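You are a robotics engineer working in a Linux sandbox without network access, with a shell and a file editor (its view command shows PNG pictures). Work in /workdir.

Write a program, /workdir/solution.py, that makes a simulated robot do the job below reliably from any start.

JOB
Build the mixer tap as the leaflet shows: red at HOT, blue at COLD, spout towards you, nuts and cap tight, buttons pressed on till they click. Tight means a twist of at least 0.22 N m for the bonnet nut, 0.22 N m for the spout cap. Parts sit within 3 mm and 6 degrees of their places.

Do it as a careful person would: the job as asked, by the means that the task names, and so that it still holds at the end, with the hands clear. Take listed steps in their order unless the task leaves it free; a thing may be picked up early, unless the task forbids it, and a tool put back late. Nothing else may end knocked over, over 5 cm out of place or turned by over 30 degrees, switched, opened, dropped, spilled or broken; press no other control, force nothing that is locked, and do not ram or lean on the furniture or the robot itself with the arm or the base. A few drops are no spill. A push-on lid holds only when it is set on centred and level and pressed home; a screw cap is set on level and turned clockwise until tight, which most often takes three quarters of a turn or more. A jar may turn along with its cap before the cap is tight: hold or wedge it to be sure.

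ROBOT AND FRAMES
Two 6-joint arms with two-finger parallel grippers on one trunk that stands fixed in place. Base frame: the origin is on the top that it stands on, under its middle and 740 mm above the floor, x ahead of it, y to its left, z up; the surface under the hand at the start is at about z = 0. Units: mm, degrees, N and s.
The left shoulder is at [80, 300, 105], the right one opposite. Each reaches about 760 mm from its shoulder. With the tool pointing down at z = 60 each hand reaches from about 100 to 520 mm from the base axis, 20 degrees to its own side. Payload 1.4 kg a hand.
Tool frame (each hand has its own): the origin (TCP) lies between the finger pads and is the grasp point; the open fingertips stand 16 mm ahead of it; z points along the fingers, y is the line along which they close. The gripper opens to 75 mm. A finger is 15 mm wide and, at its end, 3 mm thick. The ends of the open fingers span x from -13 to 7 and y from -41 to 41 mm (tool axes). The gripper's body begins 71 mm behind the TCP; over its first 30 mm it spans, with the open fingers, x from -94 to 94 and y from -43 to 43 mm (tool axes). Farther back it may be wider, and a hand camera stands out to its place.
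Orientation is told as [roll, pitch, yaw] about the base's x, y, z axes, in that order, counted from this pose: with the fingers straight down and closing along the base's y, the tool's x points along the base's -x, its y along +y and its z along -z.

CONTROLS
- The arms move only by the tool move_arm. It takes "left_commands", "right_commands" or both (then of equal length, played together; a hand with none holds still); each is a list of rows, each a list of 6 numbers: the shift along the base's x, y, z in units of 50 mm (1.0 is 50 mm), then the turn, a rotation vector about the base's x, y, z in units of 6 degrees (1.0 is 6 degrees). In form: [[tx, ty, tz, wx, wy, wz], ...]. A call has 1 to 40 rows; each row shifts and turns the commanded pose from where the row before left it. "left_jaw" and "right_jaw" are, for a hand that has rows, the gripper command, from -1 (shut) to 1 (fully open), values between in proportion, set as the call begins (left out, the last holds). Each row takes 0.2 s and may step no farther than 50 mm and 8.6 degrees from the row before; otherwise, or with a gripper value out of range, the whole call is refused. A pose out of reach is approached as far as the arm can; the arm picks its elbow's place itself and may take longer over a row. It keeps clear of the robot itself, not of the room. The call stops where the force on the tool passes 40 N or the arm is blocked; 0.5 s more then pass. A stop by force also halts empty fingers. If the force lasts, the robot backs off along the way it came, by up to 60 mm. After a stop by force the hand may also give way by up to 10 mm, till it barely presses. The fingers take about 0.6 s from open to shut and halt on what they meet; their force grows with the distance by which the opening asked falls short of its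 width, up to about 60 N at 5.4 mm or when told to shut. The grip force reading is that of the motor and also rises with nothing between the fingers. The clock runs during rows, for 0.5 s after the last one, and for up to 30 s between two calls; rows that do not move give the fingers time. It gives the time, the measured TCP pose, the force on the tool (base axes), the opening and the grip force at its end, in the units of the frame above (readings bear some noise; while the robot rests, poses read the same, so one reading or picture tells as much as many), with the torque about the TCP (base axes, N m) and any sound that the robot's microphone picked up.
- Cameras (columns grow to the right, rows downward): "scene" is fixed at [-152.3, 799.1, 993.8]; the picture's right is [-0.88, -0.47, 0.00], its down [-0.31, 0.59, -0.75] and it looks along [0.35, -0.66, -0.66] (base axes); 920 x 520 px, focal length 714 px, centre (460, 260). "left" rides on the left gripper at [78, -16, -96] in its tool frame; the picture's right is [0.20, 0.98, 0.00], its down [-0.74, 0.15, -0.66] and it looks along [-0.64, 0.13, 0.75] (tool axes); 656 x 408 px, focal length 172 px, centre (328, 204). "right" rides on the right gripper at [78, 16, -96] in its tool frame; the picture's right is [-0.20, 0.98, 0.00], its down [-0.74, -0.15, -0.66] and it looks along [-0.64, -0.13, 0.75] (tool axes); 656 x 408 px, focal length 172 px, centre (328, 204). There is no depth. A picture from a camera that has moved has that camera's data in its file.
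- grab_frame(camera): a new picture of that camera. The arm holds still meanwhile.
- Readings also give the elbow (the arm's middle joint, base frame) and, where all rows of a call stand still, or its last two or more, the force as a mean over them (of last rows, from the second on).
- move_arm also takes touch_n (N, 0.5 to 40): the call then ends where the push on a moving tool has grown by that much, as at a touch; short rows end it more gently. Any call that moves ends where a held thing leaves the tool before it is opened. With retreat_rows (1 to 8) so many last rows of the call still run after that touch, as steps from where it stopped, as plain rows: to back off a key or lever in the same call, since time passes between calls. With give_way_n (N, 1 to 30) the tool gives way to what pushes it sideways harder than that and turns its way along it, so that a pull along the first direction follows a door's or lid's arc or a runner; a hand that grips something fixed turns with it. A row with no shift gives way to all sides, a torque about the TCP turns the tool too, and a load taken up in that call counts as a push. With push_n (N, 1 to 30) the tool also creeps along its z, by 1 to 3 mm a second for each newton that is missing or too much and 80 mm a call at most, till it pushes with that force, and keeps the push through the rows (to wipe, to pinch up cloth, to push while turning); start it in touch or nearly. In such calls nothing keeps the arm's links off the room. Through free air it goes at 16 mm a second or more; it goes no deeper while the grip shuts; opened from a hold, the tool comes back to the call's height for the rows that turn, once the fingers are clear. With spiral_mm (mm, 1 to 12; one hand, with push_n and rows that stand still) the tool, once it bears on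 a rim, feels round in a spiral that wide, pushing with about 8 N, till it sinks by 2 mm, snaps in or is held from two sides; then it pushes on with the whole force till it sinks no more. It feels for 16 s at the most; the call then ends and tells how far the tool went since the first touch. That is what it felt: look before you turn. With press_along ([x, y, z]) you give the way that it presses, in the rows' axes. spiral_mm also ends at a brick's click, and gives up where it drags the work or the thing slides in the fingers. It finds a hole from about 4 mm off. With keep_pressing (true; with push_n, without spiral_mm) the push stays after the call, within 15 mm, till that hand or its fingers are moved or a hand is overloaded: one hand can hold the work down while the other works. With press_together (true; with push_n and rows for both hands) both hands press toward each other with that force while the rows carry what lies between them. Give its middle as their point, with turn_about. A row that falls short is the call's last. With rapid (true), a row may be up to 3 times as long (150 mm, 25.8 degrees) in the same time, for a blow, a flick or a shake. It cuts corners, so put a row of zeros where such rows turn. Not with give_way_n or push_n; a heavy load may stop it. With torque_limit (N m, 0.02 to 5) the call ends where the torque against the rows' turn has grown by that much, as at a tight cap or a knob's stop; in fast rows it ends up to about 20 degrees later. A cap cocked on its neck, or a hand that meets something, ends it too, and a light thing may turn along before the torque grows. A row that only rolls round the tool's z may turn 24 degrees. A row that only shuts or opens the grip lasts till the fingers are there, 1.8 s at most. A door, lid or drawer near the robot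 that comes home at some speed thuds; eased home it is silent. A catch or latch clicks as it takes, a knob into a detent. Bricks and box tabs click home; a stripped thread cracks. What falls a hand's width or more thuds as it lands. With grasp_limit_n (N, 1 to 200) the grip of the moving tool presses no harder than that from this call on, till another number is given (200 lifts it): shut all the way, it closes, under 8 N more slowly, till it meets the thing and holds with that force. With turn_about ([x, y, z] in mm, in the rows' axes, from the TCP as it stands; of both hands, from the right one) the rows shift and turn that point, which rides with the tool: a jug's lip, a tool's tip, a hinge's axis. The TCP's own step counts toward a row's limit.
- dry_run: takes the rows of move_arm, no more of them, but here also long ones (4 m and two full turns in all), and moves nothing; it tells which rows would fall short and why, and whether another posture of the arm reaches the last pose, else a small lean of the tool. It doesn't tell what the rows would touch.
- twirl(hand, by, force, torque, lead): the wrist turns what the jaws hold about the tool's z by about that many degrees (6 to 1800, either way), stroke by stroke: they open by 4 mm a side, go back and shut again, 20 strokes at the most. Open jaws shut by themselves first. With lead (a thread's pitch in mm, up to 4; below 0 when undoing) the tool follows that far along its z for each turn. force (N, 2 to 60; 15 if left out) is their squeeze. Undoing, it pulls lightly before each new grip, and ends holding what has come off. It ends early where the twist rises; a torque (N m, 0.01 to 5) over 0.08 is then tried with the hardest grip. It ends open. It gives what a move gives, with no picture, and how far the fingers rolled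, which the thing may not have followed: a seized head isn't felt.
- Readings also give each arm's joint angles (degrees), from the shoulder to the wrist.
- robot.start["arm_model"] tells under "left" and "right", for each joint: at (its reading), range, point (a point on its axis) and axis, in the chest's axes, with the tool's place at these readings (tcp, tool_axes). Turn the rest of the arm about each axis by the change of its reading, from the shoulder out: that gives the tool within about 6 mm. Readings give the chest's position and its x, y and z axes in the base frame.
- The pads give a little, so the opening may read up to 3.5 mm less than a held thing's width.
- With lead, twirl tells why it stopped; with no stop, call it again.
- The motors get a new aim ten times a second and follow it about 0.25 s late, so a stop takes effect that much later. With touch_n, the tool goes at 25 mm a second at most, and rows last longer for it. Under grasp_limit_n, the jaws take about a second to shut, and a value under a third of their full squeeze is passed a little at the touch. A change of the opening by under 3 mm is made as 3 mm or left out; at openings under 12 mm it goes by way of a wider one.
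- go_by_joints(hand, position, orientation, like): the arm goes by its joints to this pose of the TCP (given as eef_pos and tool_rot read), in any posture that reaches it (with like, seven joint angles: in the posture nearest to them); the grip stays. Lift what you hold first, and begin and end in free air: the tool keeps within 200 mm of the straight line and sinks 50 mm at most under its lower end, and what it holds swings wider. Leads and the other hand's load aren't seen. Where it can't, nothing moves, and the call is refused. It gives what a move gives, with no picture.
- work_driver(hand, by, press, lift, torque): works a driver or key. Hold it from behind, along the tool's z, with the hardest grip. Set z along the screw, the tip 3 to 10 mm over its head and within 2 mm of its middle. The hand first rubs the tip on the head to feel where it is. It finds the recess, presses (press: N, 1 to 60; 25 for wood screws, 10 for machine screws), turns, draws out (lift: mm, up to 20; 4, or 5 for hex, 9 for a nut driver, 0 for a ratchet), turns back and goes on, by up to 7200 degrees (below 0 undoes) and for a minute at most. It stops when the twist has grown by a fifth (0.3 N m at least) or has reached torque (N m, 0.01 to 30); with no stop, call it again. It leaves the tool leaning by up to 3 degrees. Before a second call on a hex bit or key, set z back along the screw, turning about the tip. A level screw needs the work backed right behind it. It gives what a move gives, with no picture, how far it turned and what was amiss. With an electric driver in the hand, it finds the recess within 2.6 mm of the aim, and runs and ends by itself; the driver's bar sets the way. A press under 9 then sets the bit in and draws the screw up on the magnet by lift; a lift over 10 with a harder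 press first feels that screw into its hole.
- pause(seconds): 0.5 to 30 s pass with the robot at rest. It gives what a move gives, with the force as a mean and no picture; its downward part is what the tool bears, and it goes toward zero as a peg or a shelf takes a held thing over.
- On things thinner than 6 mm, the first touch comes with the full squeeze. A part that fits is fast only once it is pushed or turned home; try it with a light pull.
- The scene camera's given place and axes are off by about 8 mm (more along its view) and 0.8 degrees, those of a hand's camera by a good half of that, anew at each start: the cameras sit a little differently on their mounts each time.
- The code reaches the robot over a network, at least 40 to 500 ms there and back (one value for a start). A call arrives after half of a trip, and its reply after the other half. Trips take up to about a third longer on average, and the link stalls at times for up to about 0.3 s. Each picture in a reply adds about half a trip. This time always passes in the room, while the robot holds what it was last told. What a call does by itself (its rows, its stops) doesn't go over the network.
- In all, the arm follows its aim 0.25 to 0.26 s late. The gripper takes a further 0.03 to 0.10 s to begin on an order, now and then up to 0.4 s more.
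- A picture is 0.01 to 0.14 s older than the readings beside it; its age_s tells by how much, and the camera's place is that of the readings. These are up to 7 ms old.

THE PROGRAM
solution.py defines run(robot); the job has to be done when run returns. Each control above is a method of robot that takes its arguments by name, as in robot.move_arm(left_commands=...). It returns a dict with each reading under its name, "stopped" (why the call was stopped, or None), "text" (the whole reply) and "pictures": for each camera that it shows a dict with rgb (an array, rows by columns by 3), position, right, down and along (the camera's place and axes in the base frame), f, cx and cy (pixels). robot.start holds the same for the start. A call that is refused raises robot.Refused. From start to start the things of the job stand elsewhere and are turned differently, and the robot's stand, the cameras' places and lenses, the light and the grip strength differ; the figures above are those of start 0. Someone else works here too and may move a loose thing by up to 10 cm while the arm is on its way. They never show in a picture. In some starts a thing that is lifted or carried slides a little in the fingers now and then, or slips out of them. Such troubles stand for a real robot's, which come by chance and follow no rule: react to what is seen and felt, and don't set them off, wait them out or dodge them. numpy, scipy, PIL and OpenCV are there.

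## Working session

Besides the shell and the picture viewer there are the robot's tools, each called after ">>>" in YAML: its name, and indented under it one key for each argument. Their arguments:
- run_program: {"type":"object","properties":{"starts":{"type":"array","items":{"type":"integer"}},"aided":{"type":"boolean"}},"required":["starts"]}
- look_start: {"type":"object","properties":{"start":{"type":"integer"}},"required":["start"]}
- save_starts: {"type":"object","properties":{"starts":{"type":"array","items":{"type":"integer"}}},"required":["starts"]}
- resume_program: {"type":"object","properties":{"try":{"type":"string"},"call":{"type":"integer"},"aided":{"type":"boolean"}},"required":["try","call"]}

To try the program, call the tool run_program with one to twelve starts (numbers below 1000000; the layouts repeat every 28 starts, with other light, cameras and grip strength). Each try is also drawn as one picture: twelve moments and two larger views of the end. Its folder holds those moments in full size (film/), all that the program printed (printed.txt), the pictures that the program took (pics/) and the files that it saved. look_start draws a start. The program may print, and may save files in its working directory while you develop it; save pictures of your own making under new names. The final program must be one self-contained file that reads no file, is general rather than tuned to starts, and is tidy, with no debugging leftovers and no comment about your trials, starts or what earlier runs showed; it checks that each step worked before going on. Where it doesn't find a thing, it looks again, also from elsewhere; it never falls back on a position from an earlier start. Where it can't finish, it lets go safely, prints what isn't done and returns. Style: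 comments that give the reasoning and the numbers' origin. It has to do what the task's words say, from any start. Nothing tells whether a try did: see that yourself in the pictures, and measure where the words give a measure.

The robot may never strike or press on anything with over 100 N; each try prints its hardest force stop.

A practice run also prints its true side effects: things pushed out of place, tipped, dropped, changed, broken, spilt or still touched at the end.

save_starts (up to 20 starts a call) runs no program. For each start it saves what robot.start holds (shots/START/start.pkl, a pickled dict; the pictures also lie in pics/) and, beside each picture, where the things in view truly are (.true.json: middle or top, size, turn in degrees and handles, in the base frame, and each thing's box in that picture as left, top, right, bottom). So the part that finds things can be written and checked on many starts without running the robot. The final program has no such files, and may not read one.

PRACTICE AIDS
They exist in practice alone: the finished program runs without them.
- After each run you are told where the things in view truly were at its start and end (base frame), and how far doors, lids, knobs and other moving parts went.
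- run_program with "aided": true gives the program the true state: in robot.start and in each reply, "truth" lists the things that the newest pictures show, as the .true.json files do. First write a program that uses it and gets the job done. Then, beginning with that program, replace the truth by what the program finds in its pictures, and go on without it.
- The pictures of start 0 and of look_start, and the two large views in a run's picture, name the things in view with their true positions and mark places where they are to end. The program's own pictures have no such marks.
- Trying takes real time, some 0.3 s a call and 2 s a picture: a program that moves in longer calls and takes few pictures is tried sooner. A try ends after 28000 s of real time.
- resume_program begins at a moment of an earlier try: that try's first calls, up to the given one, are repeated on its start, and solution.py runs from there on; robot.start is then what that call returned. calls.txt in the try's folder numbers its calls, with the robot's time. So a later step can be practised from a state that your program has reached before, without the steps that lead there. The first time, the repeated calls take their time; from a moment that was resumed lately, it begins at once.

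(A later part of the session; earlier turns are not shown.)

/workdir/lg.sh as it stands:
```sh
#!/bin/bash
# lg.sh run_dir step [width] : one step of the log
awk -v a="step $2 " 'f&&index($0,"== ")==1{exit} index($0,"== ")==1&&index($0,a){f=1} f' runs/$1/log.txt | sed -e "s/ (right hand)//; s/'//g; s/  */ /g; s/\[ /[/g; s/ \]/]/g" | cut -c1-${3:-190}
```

>>> run_program:
  starts: [30,32,33,34,36,37,38,39,41,42,43,44]

```text
start 30: the program ran to its end; ended at 658 s after 295 calls; force stops 0; side effects: none; picture: runs/014_start30/film.png
truly, at the start (base frame, mm): base plate middle [328.0, 101.0, 17.0], turned 0.0 degrees; deck cover middle [275.0, 8.0, 8.0], turned 4.0 degrees; valve seat middle [169.0, -107.0, 5.0], turned -104.0 degrees; hot cartridge middle [204.0, 185.0, 39.0], turned -84.0 degrees; bell cover middle [421.0, -242.0, 17.0], turned -91.0 degrees; tap knob middle [400.0, 207.0, 12.0], turned -99.0 degrees; bearing ring middle [167.0, -215.0, 4.0], turned -52.0 degrees; valve seat middle [223.0, -77.0, 5.0], turned -106.0 degrees; cold cartridge middle [303.0, 197.0, 39.0], turned -84.0 degrees; bell cover middle [460.0, -317.0, 17.0], turned -74.0 degrees; tap knob middle [523.0, 192.0, 12.0], turned -84.0 degrees; bearing ring middle [173.0, -290.0, 4.0], turned -62.0 degrees; diverter middle [254.0, 191.0, 21.0], turned -84.0 degrees; spout middle [411.0, -399.0, 40.0], turned -98.0 degrees; bonnet nut middle [449.0, -75.0, 7.0], turned -69.0 degrees; hot button middle [247.0, -264.0, 6.0], turned -84.0 degrees
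truly, at the end (base frame, mm): base plate middle [327.0, -81.0, 73.0], turned 60.0 degrees; deck cover middle [275.0, 8.0, 8.0], turned 4.0 degrees; valve seat middle [169.0, -107.0, 5.0], turned -104.0 degrees; bell cover middle [421.0, -242.0, 17.0], turned -91.0 degrees; tap knob middle [400.0, 207.0, 12.0], turned -99.0 degrees; bearing ring middle [167.0, -215.0, 4.0], turned -52.0 degrees; valve seat middle [223.0, -77.0, 5.0], turned -106.0 degrees; cold cartridge middle [303.0, 197.0, 39.0], turned -84.0 degrees; bell cover middle [460.0, -317.0, 17.0], turned -74.0 degrees; tap knob middle [523.0, 192.0, 12.0], turned -84.0 degrees; bearing ring middle [173.0, -290.0, 4.0], turned -62.0 degrees; diverter middle [254.0, 191.0, 21.0], turned -84.0 degrees; spout middle [411.0, -399.0, 40.0], turned -98.0 degrees; bonnet nut middle [449.0, -75.0, 7.0], turned -69.0 degrees; hot button middle [247.0, -264.0, 6.0], turned -84.0 degrees; bonnet nut middle [431.0, -162.0, 7.0], turned -96.0 degrees
Trouble: the base plate slipped out of the fingers.
Trouble: the base plate is nowhere to be seen.
Trouble: the base plate is nowhere to be seen.
Trouble: the base plate is nowhere to be seen.
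Trouble: the base plate is nowhere to be seen.
Trouble: the base plate is nowhere to be seen.
Trouble: the base plate is nowhere to be seen.
Trouble: the base plate is nowhere to be seen.

start 32: the program ran to its end; ended at 1783 s after 774 calls; force stops 2, the hardest at 64 N; side effects: none; picture: runs/014_start32/film.png
truly, at the start (base frame, mm): base plate middle [328.0, 118.0, 17.0], turned 4.0 degrees; deck cover middle [311.0, 33.0, 8.0], turned 1.0 degrees; valve seat middle [160.0, -112.0, 5.0], turned -71.0 degrees; hot cartridge middle [229.0, 225.0, 39.0], turned -100.0 degrees; bell cover middle [415.0, -225.0, 17.0], turned -91.0 degrees; tap knob middle [390.0, 227.0, 12.0], turned -85.0 degrees; bearing ring middle [193.0, -267.0, 4.0], turned -62.0 degrees; valve seat middle [232.0, -55.0, 5.0], turned -115.0 degrees; cold cartridge middle [328.0, 208.0, 39.0], turned -100.0 degrees; bell cover middle [423.0, -330.0, 17.0], turned -69.0 degrees; tap knob middle [575.0, 160.0, 12.0], turned -80.0 degrees; bearing ring middle [244.0, -356.0, 4.0], turned -76.0 degrees; diverter middle [279.0, 216.0, 21.0], turned -100.0 degrees; spout middle [380.0, -438.0, 40.0], turned -89.0 degrees; bonnet nut middle [413.0, -71.0, 7.0], turned -91.0 degrees; hot button middle [185.0, -161.0, 6.0], turned -108.0 degrees
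truly, at the end (base frame, mm): base plate middle [323.0, -190.0, 33.0], turned 90.0 degrees; deck cover middle [323.0, -191.0, 43.0], turned 90.0 degrees; bell cover middle [323.0, -89.0, 67.0], turned -15.0 degrees; tap knob middle [323.0, -90.0, 96.0], turned -40.0 degrees; bearing ring middle [322.0, -190.0, 55.0], turned -32.0 degrees; bell cover middle [322.0, -290.0, 67.0], turned -84.0 degrees; tap knob middle [323.0, -290.0, 96.0], turned 161.0 degrees; bearing ring middle [324.0, -191.0, 95.0], turned -3.0 degrees; diverter middle [323.0, -190.0, 95.0], turned -174.0 degrees; spout middle [251.0, -187.0, 91.0], turned -93.0 degrees; hot button middle [324.0, -90.0, 114.0], turned -138.0 degrees; cold button middle [323.0, -290.0, 114.0], turned 153.0 degrees; spout cap middle [323.0, -190.0, 110.0], turned -117.0 degrees; buffer middle [278.0, 310.0, 21.0], turned 0.0 degrees; fridge door middle [328.0, 560.0, 46.0], turned -90.0 degrees; wooden stand middle [382.0, -439.0, 17.0], turned -89.0 degrees
Trouble: the bonnet nut does not get tight.
Trouble: the right hand was stopped on its way (stopped in row 3 (right hand): the force on the tool passed its limit at 42 N (the readings are from after the stop); the commanded pose is now the measured one).
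Trouble: the right hand was stopped on its way (stopped in row 2 (right hand): the force on the tool passed its limit at 64 N (the readings are from after the stop); the commanded pose is now the measured one).

start 33: the program ran to its end; ended at 1529 s after 670 calls; force stops 0; side effects: none; picture: runs/014_start33/film.png
truly, at the start (base frame, mm): base plate middle [312.0, 97.0, 17.0], turned 3.0 degrees; deck cover middle [306.0, 13.0, 8.0], turned 2.0 degrees; valve seat middle [167.0, -64.0, 5.0], turned -88.0 degrees; hot cartridge middle [174.0, 200.0, 39.0], turned -95.0 degrees; bell cover middle [438.0, -237.0, 17.0], turned -92.0 degrees; tap knob middle [384.0, 188.0, 12.0], turned -77.0 degrees; bearing ring middle [160.0, -243.0, 4.0], turned -110.0 degrees; valve seat middle [222.0, -52.0, 5.0], turned -97.0 degrees; cold cartridge middle [273.0, 192.0, 39.0], turned -95.0 degrees; bell cover middle [409.0, -308.0, 17.0], turned -88.0 degrees; tap knob middle [471.0, 185.0, 12.0], turned -56.0 degrees; bearing ring middle [246.0, -360.0, 4.0], turned -56.0 degrees; diverter middle [223.0, 196.0, 21.0], turned -95.0 degrees; spout middle [408.0, -410.0, 40.0], turned -90.0 degrees; bonnet nut middle [433.0, -82.0, 7.0], turned -87.0 degrees; hot button middle [238.0, -270.0, 6.0], turned -121.0 degrees
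truly, at the end (base frame, mm): base plate middle [323.0, -190.0, 33.0], turned 90.0 degrees; deck cover middle [323.0, -190.0, 43.0], turned 90.0 degrees; bell cover middle [322.0, -90.0, 68.0], turned -62.0 degrees; tap knob middle [323.0, -90.0, 96.0], turned -122.0 degrees; bearing ring middle [322.0, -190.0, 55.0], turned -95.0 degrees; cold cartridge middle [323.0, -290.0, 81.0], turned 175.0 degrees; bell cover middle [322.0, -290.0, 68.0], turned -58.0 degrees; tap knob middle [323.0, -290.0, 96.0], turned -161.0 degrees; bearing ring middle [322.0, -190.0, 95.0], turned 31.0 degrees; spout middle [251.0, -187.0, 91.0], turned -93.0 degrees; hot button middle [323.0, -90.0, 114.0], turned -135.0 degrees; cold button middle [323.0, -290.0, 114.0], turned -145.0 degrees; spout cap middle [323.0, -190.0, 110.0], turned -61.0 degrees; buffer middle [278.0, 310.0, 21.0], turned 0.0 degrees; fridge door middle [328.0, 560.0, 46.0], turned -90.0 degrees; wooden stand middle [413.0, -410.0, 17.0], turned -91.0 degrees

start 34: the program ran to its end; ended at 76 s after 40 calls; force stops 0; side effects: mt plate is still touched; picture: runs/014_start34/film.png
truly, at the start (base frame, mm): base plate middle [360.0, 115.0, 17.0], turned 1.0 degrees; deck cover middle [276.0, 27.0, 8.0], turned 1.0 degrees; valve seat middle [179.0, -47.0, 5.0], turned -126.0 degrees; hot cartridge middle [129.0, 222.0, 39.0], turned -109.0 degrees; bell cover middle [417.0, -222.0, 17.0], turned -80.0 degrees; tap knob middle [376.0, 222.0, 12.0], turned -69.0 degrees; bearing ring middle [160.0, -226.0, 4.0], turned -116.0 degrees; valve seat middle [196.0, -119.0, 5.0], turned -105.0 degrees; cold cartridge middle [224.0, 189.0, 39.0], turned -109.0 degrees; bell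 cover middle [435.0, -309.0, 17.0], turned -94.0 degrees; tap knob middle [598.0, 112.0, 12.0], turned -101.0 degrees; bearing ring middle [228.0, -347.0, 4.0], turned -89.0 degrees; diverter middle [176.0, 205.0, 21.0], turned -109.0 degrees; spout middle [389.0, -413.0, 40.0], turned -78.0 degrees; bonnet nut middle [438.0, -81.0, 7.0], turned -91.0 degrees; hot button middle [233.0, -110.0, 6.0], turned -96.0 degrees
truly, at the end (base frame, mm): base plate middle [360.0, 124.0, 17.0], turned 2.0 degrees; deck cover middle [276.0, 27.0, 8.0], turned 1.0 degrees; valve seat middle [179.0, -47.0, 5.0], turned -126.0 degrees; bell cover middle [417.0, -222.0, 17.0], turned -80.0 degrees; tap knob middle [376.0, 222.0, 12.0], turned -69.0 degrees; bearing ring middle [160.0, -226.0, 4.0], turned -116.0 degrees; valve seat middle [196.0, -119.0, 5.0], turned -105.0 degrees; bell cover middle [435.0, -309.0, 17.0], turned -94.0 degrees; tap knob middle [598.0, 112.0, 12.0], turned -101.0 degrees; bearing ring middle [228.0, -347.0, 4.0], turned -89.0 degrees; spout middle [389.0, -413.0, 40.0], turned -78.0 degrees; bonnet nut middle [438.0, -81.0, 7.0], turned -91.0 degrees; hot button middle [233.0, -110.0, 6.0], turned -96.0 degrees; bonnet nut middle [414.0, -141.0, 7.0], turned -91.0 degrees; wooden rest middle [360.0, 115.0, 7.0], turned -89.0 degrees; oil tin middle [398.0, 308.0, 11.0], turned -90.0 degrees
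Trouble: the right hand cannot reach [366. 123.  31.].
Trouble: the right hand cannot reach [367. 112.  51.].
Trouble: the right hand cannot reach [367. 112.  51.].
Trouble: the right hand cannot reach [367. 112.  51.].
Trouble: the right hand cannot reach [367. 112.  51.].
Trouble: the right hand cannot reach [367. 112.  51.].
Trouble: the right hand cannot reach [367. 112.  51.].
Trouble: the right hand cannot reach [367. 112.  51.].

start 36: the program ran to its end; ended at 1365 s after 708 calls; force stops 0; side effects: none; picture: runs/014_start36/film.png
truly, at the start (base frame, mm): base plate middle [325.0, 117.0, 17.0], turned -1.0 degrees; deck cover middle [305.0, 19.0, 8.0], turned -7.0 degrees; valve seat middle [147.0, -73.0, 5.0], turned -100.0 degrees; hot cartridge middle [173.0, 199.0, 39.0], turned -82.0 degrees; bell cover middle [424.0, -235.0, 17.0], turned -95.0 degrees; tap knob middle [377.0, 217.0, 12.0], turned -94.0 degrees; bearing ring middle [165.0, -192.0, 4.0], turned -78.0 degrees; valve seat middle [218.0, -86.0, 5.0], turned -70.0 degrees; cold cartridge middle [272.0, 212.0, 39.0], turned -82.0 degrees; bell cover middle [415.0, -312.0, 17.0], turned -82.0 degrees; tap knob middle [462.0, 211.0, 12.0], turned -94.0 degrees; bearing ring middle [257.0, -380.0, 4.0], turned -92.0 degrees; diverter middle [222.0, 205.0, 21.0], turned -82.0 degrees; spout middle [446.0, -382.0, 40.0], turned -89.0 degrees; bonnet nut middle [437.0, -83.0, 7.0], turned -92.0 degrees; hot button middle [220.0, -255.0, 6.0], turned -71.0 degrees
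truly, at the end (base frame, mm): base plate middle [323.0, -190.0, 33.0], turned 90.0 degrees; deck cover middle [323.0, -191.0, 43.0], turned 90.0 degrees; bell cover middle [322.0, -90.0, 68.0], turned -35.0 degrees; tap knob middle [323.0, -90.0, 96.0], turned -65.0 degrees; bearing ring middle [323.0, -190.0, 55.0], turned -65.0 degrees; bell cover middle [322.0, -290.0, 68.0], turned -128.0 degrees; tap knob middle [323.0, -290.0, 96.0], turned -154.0 degrees; bearing ring middle [324.0, -190.0, 95.0], turned 96.0 degrees; diverter middle [323.0, -190.0, 95.0], turned -81.0 degrees; spout middle [251.0, -183.0, 91.0], turned -96.0 degrees; hot button middle [324.0, -90.0, 114.0], turned -101.0 degrees; cold button middle [323.0, -290.0, 114.0], turned 167.0 degrees; spout cap middle [323.0, -190.0, 110.0], turned -36.0 degrees; buffer middle [278.0, 310.0, 21.0], turned 0.0 degrees; fridge door middle [328.0, 560.0, 46.0], turned -90.0 degrees; drilled block middle [224.0, 206.0, 8.0], turned -82.0 degrees
Trouble: the bonnet nut is not where it was.

start 37: the program ran to its end; ended at 1222 s after 667 calls; force stops 0; side effects: none; picture: runs/014_start37/film.png
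truly, at the start (base frame, mm): base plate middle [307.0, 112.0, 17.0], turned 6.0 degrees; deck cover middle [361.0, 12.0, 8.0], turned 1.0 degrees; valve seat middle [132.0, -101.0, 5.0], turned -56.0 degrees; hot cartridge middle [195.0, 208.0, 39.0], turned -85.0 degrees; bell cover middle [413.0, -236.0, 17.0], turned -96.0 degrees; tap knob middle [369.0, 221.0, 12.0], turned -88.0 degrees; bearing ring middle [165.0, -214.0, 4.0], turned -104.0 degrees; valve seat middle [230.0, -73.0, 5.0], turned -55.0 degrees; cold cartridge middle [295.0, 218.0, 39.0], turned -85.0 degrees; bell cover middle [461.0, -316.0, 17.0], turned -80.0 degrees; tap knob middle [509.0, 162.0, 12.0], turned -70.0 degrees; bearing ring middle [222.0, -350.0, 4.0], turned -83.0 degrees; diverter middle [245.0, 213.0, 21.0], turned -85.0 degrees; spout middle [435.0, -410.0, 40.0], turned -101.0 degrees; bonnet nut middle [410.0, -60.0, 7.0], turned -95.0 degrees; hot button middle [208.0, -149.0, 6.0], turned -79.0 degrees
truly, at the end (base frame, mm): base plate middle [323.0, -189.0, 33.0], turned 90.0 degrees; deck cover middle [323.0, -191.0, 43.0], turned 90.0 degrees; bell cover middle [322.0, -91.0, 68.0], turned -66.0 degrees; tap knob middle [323.0, -290.0, 96.0], turned -89.0 degrees; bearing ring middle [323.0, -190.0, 55.0], turned -89.0 degrees; bell cover middle [323.0, -290.0, 68.0], turned -45.0 degrees; tap knob middle [323.0, -90.0, 96.0], turned 118.0 degrees; bearing ring middle [323.0, -190.0, 96.0], turned -38.0 degrees; diverter middle [323.0, -190.0, 95.0], turned -85.0 degrees; spout middle [250.0, -190.0, 88.0], turned -90.0 degrees; hot button middle [323.0, -90.0, 114.0], turned -63.0 degrees; cold button middle [323.0, -290.0, 114.0], turned 170.0 degrees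; spout cap middle [146.0, -330.0, 11.0], turned -119.0 degrees; buffer middle [278.0, 310.0, 21.0], turned 0.0 degrees; fridge door middle [328.0, 560.0, 46.0], turned -90.0 degrees; drilled block middle [246.0, 214.0, 8.0], turned -84.0 degrees
Trouble: the bonnet nut is not where it was.
Trouble: the bell cover slipped out of the fingers.
Trouble: the tap knob slipped out of the fingers.
Trouble: neither hand can take the spout cap.
Trouble: neither hand can take the spout cap.
Trouble: neither hand can take the spout cap.
Trouble: neither hand can take the spout cap.
Trouble: neither hand can take the spout cap.
Trouble: neither hand can take the spout cap.
Trouble: neither hand can take the spout cap.
Trouble: neither hand can take the spout cap.

start 38: the program ran to its end; ended at 1658 s after 767 calls; force stops 0; side effects: none; picture: runs/014_start38/film.png
truly, at the start (base frame, mm): base plate middle [347.0, 117.0, 17.0], turned 1.0 degrees; deck cover middle [263.0, 27.0, 8.0], turned -1.0 degrees; valve seat middle [130.0, -118.0, 5.0], turned -118.0 degrees; hot cartridge middle [214.0, 240.0, 39.0], turned -118.0 degrees; bell cover middle [440.0, -231.0, 17.0], turned -89.0 degrees; tap knob middle [380.0, 211.0, 12.0], turned -110.0 degrees; bearing ring middle [167.0, -227.0, 4.0], turned -91.0 degrees; valve seat middle [185.0, -132.0, 5.0], turned -63.0 degrees; cold cartridge middle [303.0, 194.0, 39.0], turned -118.0 degrees; bell cover middle [433.0, -307.0, 17.0], turned -89.0 degrees; tap knob middle [548.0, 161.0, 12.0], turned -124.0 degrees; bearing ring middle [240.0, -393.0, 4.0], turned -94.0 degrees; diverter middle [259.0, 217.0, 21.0], turned -118.0 degrees; spout middle [396.0, -429.0, 40.0], turned -84.0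 degrees; bonnet nut middle [424.0, -77.0, 7.0], turned -63.0 degrees; hot button middle [231.0, -132.0, 6.0], turned -69.0 degrees
truly, at the end (base frame, mm): base plate middle [323.0, -189.0, 33.0], turned 90.0 degrees; deck cover middle [323.0, -191.0, 43.0], turned 90.0 degrees; bell cover middle [323.0, -90.0, 68.0], turned -149.0 degrees; tap knob middle [323.0, -90.0, 96.0], turned -95.0 degrees; bearing ring middle [323.0, -190.0, 55.0], turned -64.0 degrees; bell cover middle [322.0, -289.0, 67.0], turned -29.0 degrees; bearing ring middle [323.0, -190.0, 95.0], turned 135.0 degrees; diverter middle [323.0, -190.0, 95.0], turned -133.0 degrees; spout middle [252.0, -177.0, 91.0], turned -101.0 degrees; hot button middle [323.0, -90.0, 114.0], turned -114.0 degrees; spout cap middle [323.0, -190.0, 110.0], turned -38.0 degrees; buffer middle [278.0, 310.0, 21.0], turned 0.0 degrees; fridge door middle [328.0, 560.0, 46.0], turned -90.0 degrees; drilled block middle [260.0, 217.0, 8.0], turned -118.0 degrees; oil tin middle [398.0, 308.0, 11.0], turned -90.0 degrees; wooden stand middle [400.0, -430.0, 17.0], turned -85.0 degrees
Trouble: the diverter does not go down its post.

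start 39: the program ran to its end; ended at 1335 s after 682 calls; force stops 0; side effects: none; picture: runs/014_start39/film.png
truly, at the start (base frame, mm): base plate middle [343.0, 113.0, 17.0], turned 0.0 degrees; deck cover middle [296.0, 31.0, 8.0], turned -1.0 degrees; valve seat middle [180.0, -110.0, 5.0], turned -114.0 degrees; hot cartridge middle [155.0, 186.0, 39.0], turned -90.0 degrees; bell cover middle [465.0, -224.0, 17.0], turned -90.0 degrees; tap knob middle [334.0, 227.0, 12.0], turned -94.0 degrees; bearing ring middle [176.0, -228.0, 4.0], turned -108.0 degrees; valve seat middle [222.0, -58.0, 5.0], turned -65.0 degrees; cold cartridge middle [255.0, 186.0, 39.0], turned -90.0 degrees; bell cover middle [415.0, -325.0, 17.0], turned -85.0 degrees; tap knob middle [590.0, 175.0, 12.0], turned -71.0 degrees; bearing ring middle [232.0, -390.0, 4.0], turned -118.0 degrees; diverter middle [205.0, 186.0, 21.0], turned -90.0 degrees; spout middle [389.0, -435.0, 40.0], turned -91.0 degrees; bonnet nut middle [469.0, -58.0, 7.0], turned -80.0 degrees; hot button middle [241.0, -108.0, 6.0], turned -101.0 degrees
truly, at the end (base frame, mm): base plate middle [324.0, -190.0, 33.0], turned 90.0 degrees; deck cover middle [323.0, -191.0, 43.0], turned 90.0 degrees; bell cover middle [322.0, -91.0, 68.0], turned -45.0 degrees; tap knob middle [323.0, -90.0, 96.0], turned -139.0 degrees; bearing ring middle [323.0, -191.0, 55.0], turned -79.0 degrees; bell cover middle [322.0, -291.0, 68.0], turned -101.0 degrees; tap knob middle [322.0, -290.0, 96.0], turned -177.0 degrees; bearing ring middle [322.0, -190.0, 96.0], turned -88.0 degrees; diverter middle [323.0, -190.0, 95.0], turned 75.0 degrees; spout middle [250.0, -196.0, 89.0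], turned -85.0 degrees; hot button middle [323.0, -90.0, 114.0], turned -147.0 degrees; cold button middle [322.0, -290.0, 114.0], turned -157.0 degrees; spout cap middle [134.0, -387.0, 11.0], turned -73.0 degrees; buffer middle [278.0, 310.0, 21.0], turned 0.0 degrees; fridge door middle [328.0, 560.0, 46.0], turned -90.0 degrees; oil tin middle [398.0, 308.0, 11.0], turned -90.0 degrees
Trouble: the right hand was stopped on its way (stopped in row 18 (right hand): the arm was blocked; the commanded pose is now the measured one).
Trouble: the right hand finds no way to [ 142. -386.   43.].
Trouble: the right hand was stopped on its way (out of reach).
Trouble: the right hand finds no way to [ 142. -386.   43.].
Trouble: the right hand finds no way to [ 143. -384.   44.].
Trouble: the right hand finds no way to [ 141. -386.   43.].
Trouble: the right hand finds no way to [ 142. -386.   43.].
Trouble: the right hand finds no way to [ 143. -384.   44.].

start 41: the program ran to its end; ended at 1381 s after 699 calls; force stops 0; side effects: none; picture: runs/014_start41/film.png
truly, at the start (base frame, mm): base plate middle [343.0, 113.0, 17.0], turned 0.0 degrees; deck cover middle [322.0, 16.0, 8.0], turned -6.0 degrees; valve seat middle [161.0, -99.0, 5.0], turned -64.0 degrees; hot cartridge middle [221.0, 186.0, 39.0], turned -82.0 degrees; bell cover middle [431.0, -223.0, 17.0], turned -85.0 degrees; tap knob middle [390.0, 209.0, 12.0], turned -91.0 degrees; bearing ring middle [174.0, -204.0, 4.0], turned -63.0 degrees; valve seat middle [241.0, -66.0, 5.0], turned -105.0 degrees; cold cartridge middle [320.0, 200.0, 39.0], turned -82.0 degrees; bell cover middle [455.0, -306.0, 17.0], turned -91.0 degrees; tap knob middle [508.0, 223.0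, 12.0], turned -56.0 degrees; bearing ring middle [237.0, -328.0, 4.0], turned -76.0 degrees; diverter middle [271.0, 193.0, 21.0], turned -82.0 degrees; spout middle [409.0, -408.0, 40.0], turned -71.0 degrees; bonnet nut middle [445.0, -63.0, 7.0], turned -88.0 degrees; hot button middle [237.0, -159.0, 6.0], turned -74.0 degrees
truly, at the end (base frame, mm): base plate middle [323.0, -190.0, 33.0], turned 90.0 degrees; deck cover middle [323.0, -190.0, 43.0], turned 90.0 degrees; bell cover middle [322.0, -90.0, 68.0], turned -70.0 degrees; tap knob middle [323.0, -90.0, 96.0], turned 159.0 degrees; bearing ring middle [323.0, -190.0, 55.0], turned -64.0 degrees; bell cover middle [322.0, -290.0, 68.0], turned -16.0 degrees; tap knob middle [323.0, -290.0, 96.0], turned -146.0 degrees; bearing ring middle [324.0, -191.0, 95.0], turned 26.0 degrees; diverter middle [323.0, -190.0, 95.0], turned -139.0 degrees; spout middle [251.0, -189.0, 91.0], turned -91.0 degrees; hot button middle [323.0, -90.0, 114.0], turned -121.0 degrees; cold button middle [323.0, -290.0, 114.0], turned 126.0 degrees; spout cap middle [323.0, -190.0, 110.0], turned -92.0 degrees; wooden stand middle [410.0, -409.0, 17.0], turned -71.0 degrees; oil tin middle [398.0, 308.0, 11.0], turned -90.0 degrees; drilled block middle [276.0, 196.0, 8.0], turned -81.0 degrees

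start 42: the program ran to its end; ended at 1166 s after 629 calls; force stops 0; side effects: none; picture: runs/014_start42/film.png
truly, at the start (base frame, mm): base plate middle [335.0, 116.0, 17.0], turned 0.0 degrees; deck cover middle [326.0, 15.0, 8.0], turned 3.0 degrees; valve seat middle [180.0, -74.0, 5.0], turned -113.0 degrees; hot cartridge middle [235.0, 206.0, 39.0], turned -100.0 degrees; bell cover middle [424.0, -235.0, 17.0], turned -79.0 degrees; tap knob middle [404.0, 229.0, 12.0], turned -80.0 degrees; bearing ring middle [166.0, -215.0, 4.0], turned -85.0 degrees; valve seat middle [219.0, -116.0, 5.0], turned -119.0 degrees; cold cartridge middle [333.0, 188.0, 39.0], turned -100.0 degrees; bell cover middle [418.0, -336.0, 17.0], turned -98.0 degrees; tap knob middle [527.0, 120.0, 12.0], turned -111.0 degrees; bearing ring middle [156.0, -300.0, 4.0], turned -69.0 degrees; diverter middle [284.0, 197.0, 21.0], turned -100.0 degrees; spout middle [383.0, -414.0, 40.0], turned -91.0 degrees; bonnet nut middle [422.0, -73.0, 7.0], turned -98.0 degrees; hot button middle [235.0, -69.0, 6.0], turned -111.0 degrees
truly, at the end (base frame, mm): base plate middle [323.0, -190.0, 33.0], turned -90.0 degrees; deck cover middle [323.0, -190.0, 43.0], turned 90.0 degrees; bell cover middle [323.0, -90.0, 68.0], turned -95.0 degrees; tap knob middle [323.0, -290.0, 96.0], turned -106.0 degrees; bearing ring middle [323.0, -190.0, 55.0], turned -85.0 degrees; bell cover middle [322.0, -290.0, 68.0], turned -113.0 degrees; tap knob middle [323.0, -90.0, 96.0], turned -127.0 degrees; bearing ring middle [156.0, -300.0, 4.0], turned -69.0 degrees; diverter middle [323.0, -190.0, 95.0], turned -167.0 degrees; spout middle [250.0, -193.0,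 89.0], turned -88.0 degrees; hot button middle [323.0, -90.0, 114.0], turned -142.0 degrees; cold button middle [323.0, -290.0, 114.0], turned -139.0 degrees; spout cap middle [239.0, -412.0, 11.0], turned -84.0 degrees; wooden stand middle [384.0, -414.0, 17.0], turned -91.0 degrees; mixer tap leaflet middle [587.0, -147.0, 133.0], turned -91.0 degrees; wooden rest middle [335.0, 116.0, 7.0], turned -90.0 degrees
Trouble: the bell cover is not where it was.
Trouble: the left hand was stopped on its way (out of reach).
Trouble: the left hand was stopped on its way (out of reach).
Trouble: the left hand was stopped on its way (out of reach).
Trouble: the left hand was stopped on its way (out of reach).
Trouble: the left hand was stopped on its way (out of reach).
Trouble: the left hand was stopped on its way (out of reach).
Trouble: the left hand was stopped on its way (out of reach).
Trouble: the left hand was stopped on its way (out of reach).

start 43: the program ran to its end; ended at 1336 s after 706 calls; force stops 0; side effects: none; picture: runs/014_start43/film.png
truly, at the start (base frame, mm): base plate middle [318.0, 124.0, 17.0], turned 2.0 degrees; deck cover middle [333.0, 17.0, 8.0], turned 7.0 degrees; valve seat middle [177.0, -120.0, 5.0], turned -62.0 degrees; hot cartridge middle [162.0, 239.0, 39.0], turned -97.0 degrees; bell cover middle [415.0, -240.0, 17.0], turned -96.0 degrees; tap knob middle [346.0, 213.0, 12.0], turned -60.0 degrees; bearing ring middle [175.0, -208.0, 4.0], turned -75.0 degrees; valve seat middle [218.0, -79.0, 5.0], turned -95.0 degrees; cold cartridge middle [262.0, 226.0, 39.0], turned -97.0 degrees; bell cover middle [455.0, -315.0, 17.0], turned -91.0 degrees; tap knob middle [529.0, 151.0, 12.0], turned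 -94.0 degrees; bearing ring middle [209.0, -297.0, 4.0], turned -58.0 degrees; diverter middle [212.0, 233.0, 21.0], turned -97.0 degrees; spout middle [449.0, -407.0, 40.0], turned -76.0 degrees; bonnet nut middle [413.0, -72.0, 7.0], turned -104.0 degrees; hot button middle [234.0, -154.0, 6.0], turned -78.0 degrees
truly, at the end (base frame, mm): base plate middle [323.0, -189.0, 33.0], turned 90.0 degrees; deck cover middle [322.0, -190.0, 43.0], turned 90.0 degrees; bell cover middle [322.0, -91.0, 68.0], turned -111.0 degrees; tap knob middle [323.0, -290.0, 96.0], turned -150.0 degrees; bearing ring middle [322.0, -190.0, 55.0], turned -60.0 degrees; bell cover middle [323.0, -289.0, 68.0], turned -16.0 degrees; tap knob middle [323.0, -90.0, 96.0], turned -108.0 degrees; bearing ring middle [323.0, -190.0, 95.0], turned 73.0 degrees; diverter middle [323.0, -190.0, 95.0], turned -97.0 degrees; spout middle [252.0, -181.0, 91.0], turned -97.0 degrees; hot button middle [323.0, -90.0, 114.0], turned -123.0 degrees; cold button middle [323.0, -290.0, 114.0], turned -167.0 degrees; spout cap middle [323.0, -190.0, 110.0], turned -99.0 degrees; buffer middle [278.0, 310.0, 21.0], turned 0.0 degrees; drilled block middle [215.0, 232.0, 8.0], turned -97.0 degrees; fridge door middle [328.0, 560.0, 46.0], turned -90.0 degrees

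start 44: the program ran to its end; ended at 1599 s after 693 calls; force stops 1, the hardest at 40 N; side effects: none; picture: runs/014_start44/film.png
truly, at the start (base frame, mm): base plate middle [309.0, 109.0, 17.0], turned 1.0 degrees; deck cover middle [268.0, 19.0, 8.0], turned 0.0 degrees; valve seat middle [152.0, -96.0, 5.0], turned -123.0 degrees; hot cartridge middle [209.0, 186.0, 39.0], turned -82.0 degrees; bell cover middle [419.0, -220.0, 17.0], turned -103.0 degrees; tap knob middle [383.0, 192.0, 12.0], turned -102.0 degrees; bearing ring middle [209.0, -268.0, 4.0], turned -127.0 degrees; valve seat middle [197.0, -73.0, 5.0], turned -84.0 degrees; cold cartridge middle [308.0, 200.0, 39.0], turned -82.0 degrees; bell cover middle [411.0, -296.0, 17.0], turned -95.0 degrees; tap knob middle [543.0, 157.0, 12.0], turned -109.0 degrees; bearing ring middle [175.0, -337.0, 4.0], turned -92.0 degrees; spout middle [373.0, -405.0, 40.0], turned -101.0 degrees; bonnet nut middle [463.0, -34.0, 7.0], turned -88.0 degrees; hot button middle [210.0, -118.0, 6.0], turned -98.0 degrees; bonnet nut middle [459.0, -115.0, 7.0], turned -89.0 degrees
truly, at the end (base frame, mm): base plate middle [323.0, -191.0, 33.0], turned 90.0 degrees; deck cover middle [323.0, -191.0, 43.0], turned 90.0 degrees; bell cover middle [322.0, -91.0, 68.0], turned -88.0 degrees; tap knob middle [323.0, -90.0, 96.0], turned -88.0 degrees; bearing ring middle [323.0, -190.0, 55.0], turned -158.0 degrees; bell cover middle [322.0, -290.0, 68.0], turned -65.0 degrees; tap knob middle [323.0, -290.0, 96.0], turned 132.0 degrees; bearing ring middle [324.0, -190.0, 95.0], turned -37.0 degrees; spout middle [251.0, -186.0, 91.0], turned -94.0 degrees; hot button middle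 [323.0, -90.0, 114.0], turned -127.0 degrees; cold button middle [323.0, -290.0, 114.0], turned -115.0 degrees; spout cap middle [323.0, -190.0, 110.0], turned -42.0 degrees; wooden stand middle [377.0, -407.0, 17.0], turned -102.0 degrees; oil tin middle [398.0, 308.0, 11.0], turned -90.0 degrees; drilled block middle [257.0, 191.0, 8.0], turned -83.0 degrees; wooden rest middle [309.0, 109.0, 7.0], turned -89.0 degrees
Trouble: the bonnet nut does not get tight.
```

```bash
cd /workdir; grep -h ^END runs/014*/log.txt | cut -c1-20; for s in 33 41; do ./lg.sh 014_start$s 16 150 | grep -v settle | sed -n '8,40p'; done
```

```text
END real 703s [('dec
END real 2173s [('ba
END real 1760s [('ba
END real 94s [('base
END real 1725s [('ba
END real 1399s [('ba
END real 1890s [('ba
END real 1678s [('ba
END real 1712s [('ba
END real 1421s [('ba
END real 1652s [('ba
END real 1848s [('ba
 1277 #588 r place/take 4 tcp [161.3 -219.6 43.8] F [-2.6 0.4 -2.3] w 40.3 g 55.5 foot [160.9 -220. 22.8]
 LOOK 205 place/take spout sup 0.78 at [161.1 -220.3 22.6] tilt [-0.5 0.2] hd -0.2 sw 0.09 inhand [0.9 -0.4 21.2] -0.5 
 1282 #590 r insert/travel 17 tcp [4.2 3. 138.1] F [1.5 1. -1.2] w 40.3 g 56.0 foot [4. 2.6 116.9]
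 LOOK 206 place/insert spout sup 0.66 at [4.4 2.8 117.3] tilt [-0.6 -0.7] hd 1.0 sw 0.09 inhand [0.9 -0.3 21.2] -0.5 
 LOOK 207 insert/align spout sup 0.63 at [2.3 1.5 110.8] tilt [-0.6 -0.4] hd 0.0 sw 0.09 inhand [0.8 -0.3 21.2] -0.4 
 LOOK 208 insert/align spout sup 0.65 at [-0. 0.2 112.2] tilt [0.3 0.] hd -0.1 sw 0.09 inhand [1.1 -0.2 20.9] -0.8 
 1294 #598 r insert/touch 14 {touch_n: 10} tcp [0.4 0.7 80.] F [-0.4 0.5 3.5] w 40.3 g 55.7 foot [-0.1 0.1 59.1] stopped in row 14: TOUCH
 LOOK 209 insert/arrived spout sup 0.61 at [-0.9 -0.5 59.8] tilt [-0. -0.2] hd -0.1 sw 0.09 inhand [1.1 -0.2 21.] -0.8 {tap knob: 0.34}
 1297 #600 r place/let_go 4 {right_jaw: 0.36} tcp [-0.7 -0.3 80.4] F [0.5 0.1 0.3] w 51.2 g 0.1
 1299 #601 r place/withdraw 6 tcp [-0.8 -0.1 116.8] F [0.7 0.3 -0.7] w 51.2 g 0.0
 LOOK 210 mount/place spout sup 0.75 at [0.2 -0.1 59.] tilt [-1.1 0.1] hd 0.1 sw 0.09 
 1146 #608 r place/take 4 tcp [154.4 -195.3 38.7] F [-0.4 0.2 -2.6] w 39.4 g 51.9 foot [154.4 -195.2 19.6]
 LOOK 210 place/take spout sup 0.73 at [155.3 -195.9 20.2] tilt [-3.6 1.2] hd 21.1 sw 0.02 inhand [-1. -0.4 18.5] 3.7 
 1150 #610 r insert/travel 17 tcp [4.1 -1.4 136.] F [0.1 -0.5 -0.7] w 39.4 g 52.1 foot [3.9 -1.7 117.5]
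 LOOK 211 place/insert spout sup 0.74 at [5.1 -1.4 117.2] tilt [-0.7 0.4] hd 0.5 sw 0.03 inhand [-0.7 -0.5 18.2] 3.7 
 LOOK 212 insert/align spout sup 0.77 at [2.2 -0.4 111.4] tilt [-0.3 0.1] hd 0.1 sw 0.03 inhand [-0.7 -0.5 18.1] 3.7 
 LOOK 213 insert/align spout sup 0.78 at [1.3 -0.1 112.2] tilt [-0.1 0.] hd 0.1 sw 0.03 inhand [-0.6 -0.5 18.1] 3.8 
 LOOK 214 insert/align spout sup 0.8 at [-0.4 -0.3 111.5] tilt [0.1 0.2] hd 0.1 sw 0.03 inhand [-0.6 -0.5 18.] 3.8 
 1162 #621 r insert/touch 14 {touch_n: 10} tcp [0.9 0.9 77.1] F [0.9 -1.1 2.4] w 39.4 g 51.9 foot [0.3 1.1 59.1] stopped in row 14: TOUCH
 LOOK 215 insert/arrived spout sup 0.73 at [-0.8 0.7 60.] tilt [-0.2 -0.5] hd -0.0 sw 0.03 inhand [-0.6 -0.5 18.1] 3.8 {base plate: 0.29, tap knob: 0.
 1164 #623 r place/let_go 4 {right_jaw: 0.36} tcp [-0. 0.5 78.4] F [0.4 0.3 -0.3] w 51.4 g 0.0
 1166 #624 r place/withdraw 6 tcp [-0.3 -0.5 116.9] F [-0.1 -0.6 -1.5] w 51.4 g 0.1
 LOOK 216 mount/place spout sup 0.66 at [-0.4 0.3 59.4] tilt [-0.6 -0.5] hd -0.1 sw 0.03 
```

View /workdir/runs/014_start41/film.png

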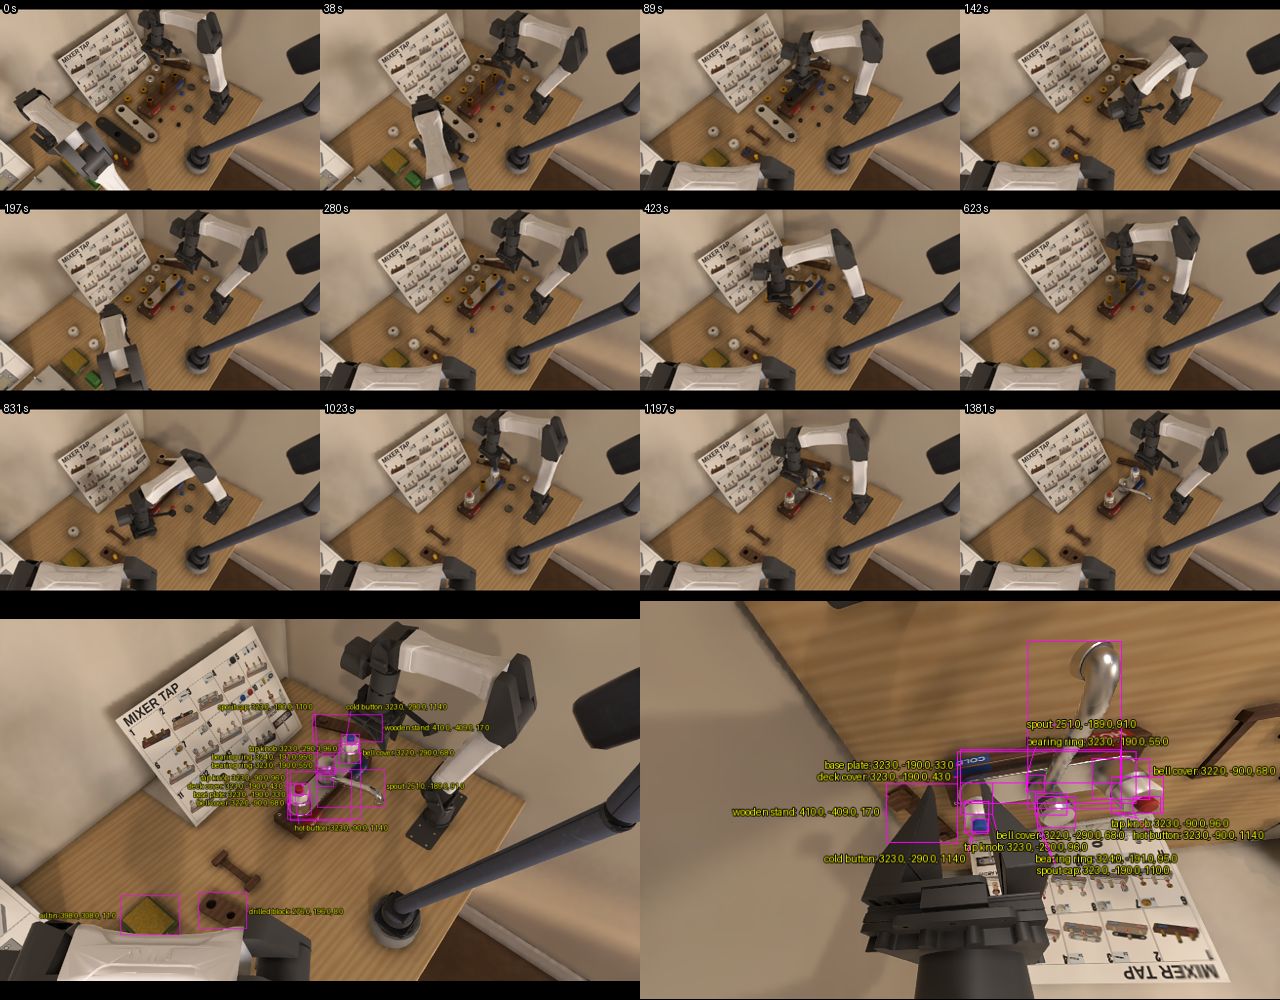

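```bash
cd /workdir
./lg.sh 014_start38 18 165 | grep -v settle | sed -n '8,60p'; for s in 32 33 36 38 41 43 44; do ./lg.sh 014_start$s 18 400 | grep -o "fingers rolled.*" | cut -c16-22 | tr '\n' ' '; echo; done
```

```text
 1474 #720 r place/take 4 tcp [-163.2 -128.3 32.7] F [-0.9 0. -1.3] w 39.6 g 37.0 foot [-163.5 -127.8 13.7]
 LOOK 253 place/take spout cap sup 0.79 at [-163.6 -128.7 13.9] tilt [-0.7 1.] hd 0.1 sw -0.06 inhand [-1.7 -0.3 19.] 6.5 {deck cover: 0.31, bonnet nut: 0.22}
 1479 #722 r insert/travel 20 tcp [0.6 1.6 137.2] F [0.9 0.3 -0.3] w 39.6 g 36.4 foot [0.4 1.2 118.1]
 LOOK 254 place/insert spout cap sup 0.85 at [-0.1 1.3 118.1] tilt [0. -0.4] hd 89.5 sw -0.06 inhand [-1.7 -0.3 19.1] 6.6 {bearing ring: 0.39}
 LOOK 255 insert/align spout cap sup 0.82 at [1.1 0.3 111.7] tilt [-0.2 -0.2] hd 90.2 sw -0.06 inhand [-1.7 -0.3 19.1] 6.7 {bearing ring: 0.35}
 LOOK 256 insert/align spout cap sup 0.81 at [0.9 0.2 112.7] tilt [-0.1 -0.2] hd 90.4 sw -0.06 inhand [-1.7 -0.3 19.1] 6.7 
 LOOK 257 insert/align spout cap sup 0.82 at [0.1 0. 111.7] tilt [-0. -0.1] hd 90.4 sw -0.06 inhand [-1.7 -0.3 19.1] 6.8 
 1492 #733 r insert/touch 6 {touch_n: 10} tcp [0.8 0.1 122.3] F [1.1 -0.2 2.5] w 39.6 g 36.5 foot [0.6 -0.4 103.1] stopped in row 6: TOUCH
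 LOOK 258 insert/arrived spout cap sup 0.81 at [0.4 0.2 103.1] tilt [-0.4 -0.3] hd 90.3 sw -0.07 inhand [-1.8 -0.3 19.1] 7.0 
 1495 #735 r place/let_go 4 {right_jaw: 0.33} tcp [0.5 0.5 122.3] F [-0.3 -0.1 -0.6] w 49.7 g 0.2
 1496 #736 r place/withdraw 5 tcp [3.5 2. 146.6] F [-1.5 -0.1 -0.4] w 49.7 g 0.1
 LOOK 259 mount/place spout cap sup 0.84 at [0.1 -0.1 103.9] tilt [-0.8 -0.1] hd 90.3 sw -0.06 
 1500 #738 r straighten/travel 11 {right_jaw: 0.07} tcp [-114.8 -2.5 142.9] F [1.2 -0.1 0.1] w 40.0 g 0.0
 LOOK 260 mount/straighten spout cap sup 0.84 at [0.1 -0.1 103.6] tilt [-0.7 -0.] hd 90.3 sw -0.06 
 1504 #740 r approach/travel 11 {right_jaw: 0.65} tcp [-2.1 0.1 147.9] F [-0.1 0.2 0.2] w 61.9 g 0.1
 LOOK 261 tighten/approach spout cap sup 0.87 at [0.2 -0.1 103.6] tilt [-0.8 -0.] hd 90.3 sw -0.06 
 1506 #742 r tighten/approach 5 tcp [-1.1 -0.8 124.4] F [1.8 0.9 -0.1] w 61.9 g 0.0
 LOOK 262 tighten/approach spout cap sup 0.87 at [0.2 -0.1 103.5] tilt [-0.9 0.] hd 90.3 sw -0.07 
 1543 #747 r mount/tighten 0 {hand: right, by: 360, force: 25, torque: 0.35, lead: 2} tcp [-0.5 4.3 116.9] F [-0.2 -0.9 -0.6] w 60.8 g 0.1 fingers rolled: 360.0 stro
 LOOK 263 mount/tighten spout cap sup 0.75 at [0.1 0.1 101.7] tilt [-0.3 -0.1] hd -0.0 sw -0.07 {base plate: 0.35}
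 1580 #752 r mount/tighten 0 {hand: right, by: 360, force: 25, torque: 0.35, lead: 2} tcp [1.3 3.3 117.] F [0.7 0.6 -0.1] w 60.5 g 0.0 fingers rolled: 360.0 strokes:
 LOOK 264 mount/tighten spout cap sup 0.79 at [0.1 0. 100.3] tilt [-0.4 -0.] hd 0.0 sw -0.07 
 1618 #757 r mount/tighten 0 {hand: right, by: 360, force: 25, torque: 0.35, lead: 2} tcp [2.1 3.1 115.5] F [0.2 -0.5 -1.7] w 59.8 g 0.1 fingers rolled: 360.0 stroke
 LOOK 265 mount/tighten spout cap sup 0.75 at [-0.2 0.1 99.1] tilt [-0.3 -0.2] hd 0.0 sw -0.07 
 1635 #760 r mount/tighten 0 {hand: right, by: 360, force: 25, torque: 0.35, lead: 2} tcp [0.3 -1. 118.9] F [-1.4 -0.4 -0.7] w 60.5 g 0.0 fingers rolled: 24.0 stroke
 LOOK 266 mount/tighten spout cap sup 0.79 at [0.1 0. 98.7] tilt [-0.3 0.3] hd -0.0 sw -0.07 {base plate: 0.09, tap knob: 0.37}
 1652 #763 r mount/tighten 0 {hand: right, by: 90, force: 25, torque: 0.35, lead: 2} tcp [0.7 0.6 119.3] F [-1.3 0. -0.6] w 60.5 g 0.1 fingers rolled: 0.0 strokes: 2
 LOOK 267 mount/tighten spout cap sup 0.78 at [-0. 0.1 98.7] tilt [-0.2 0.3] hd -0.0 sw -0.07 {base plate: 0.09, tap knob: 0.28}
 1654 #765 r tighten/withdraw 5 tcp [-0.4 -0.8 144.4] F [-1.5 -0.5 -0.9] w 60.5 g 0.1
 1657 #766 r straighten/travel 10 {right_jaw: 0.07} tcp [-112. -1.6 142.9] F [0.4 1.2 0.4] w 39.6 g 0.1
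 LOOK 268 finish/straighten spout cap sup 0.81 at [-0. 0.1 98.7] tilt [-0.2 0.3] hd -0.0 sw -0.07 {spout: 0.34}
Traceback (most recent call last):
 File "solution.py", line 1772, in run
 if "arm_model" in robot.start and robot.start.get("t", 0) < 1: _run(robot)
 ~~~~^^^^^^^
 File "solution.py", line 1707, in run
 Job(robot).build()
 ~~~~~~~~~~~~~~~~^^
 File "solution.py", line 1703, in build
 self.finish()
 ~~~~~~~~~~~^^
 File "solution.py", line 1690, in finish
 self.straighten()
 ~~~~~~~~~~~~~~~^^
 File "solution.py", line 1647, in straighten
 self.confirm(self.right, spout)
 ~~~~~~~~~~~~^^^^^^^^^^^^^^^^^^^
 File "solution.py", line 1364, in confirm
 raise Trouble(f"the {part.name} is not where it should be")
<run_path>.Trouble: the spout is not where it should be

END real 1890s [(base plate, array([0. , 0.2, 30.8])), (deck cover, array([-0.4, -0.4, 34.9])), (valve seat, array([-0., -100., 38.])), (valve seat, array([0., 100.,
 360.0   310.0   360.0   152.0   5.0 st 
 360.0   360.0   360.0   14.0 s  2.0 st 
 360.0   360.0   360.0   34.0 s  0.0 st 
 360.0   360.0   360.0   24.0 s  0.0 st 
 360.0   360.0   360.0   44.0 s  23.0 s 
 360.0   360.0   360.0   34.0 s  1.0 st 
 360.0   360.0   360.0   15.0 s  6.0 st 
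```

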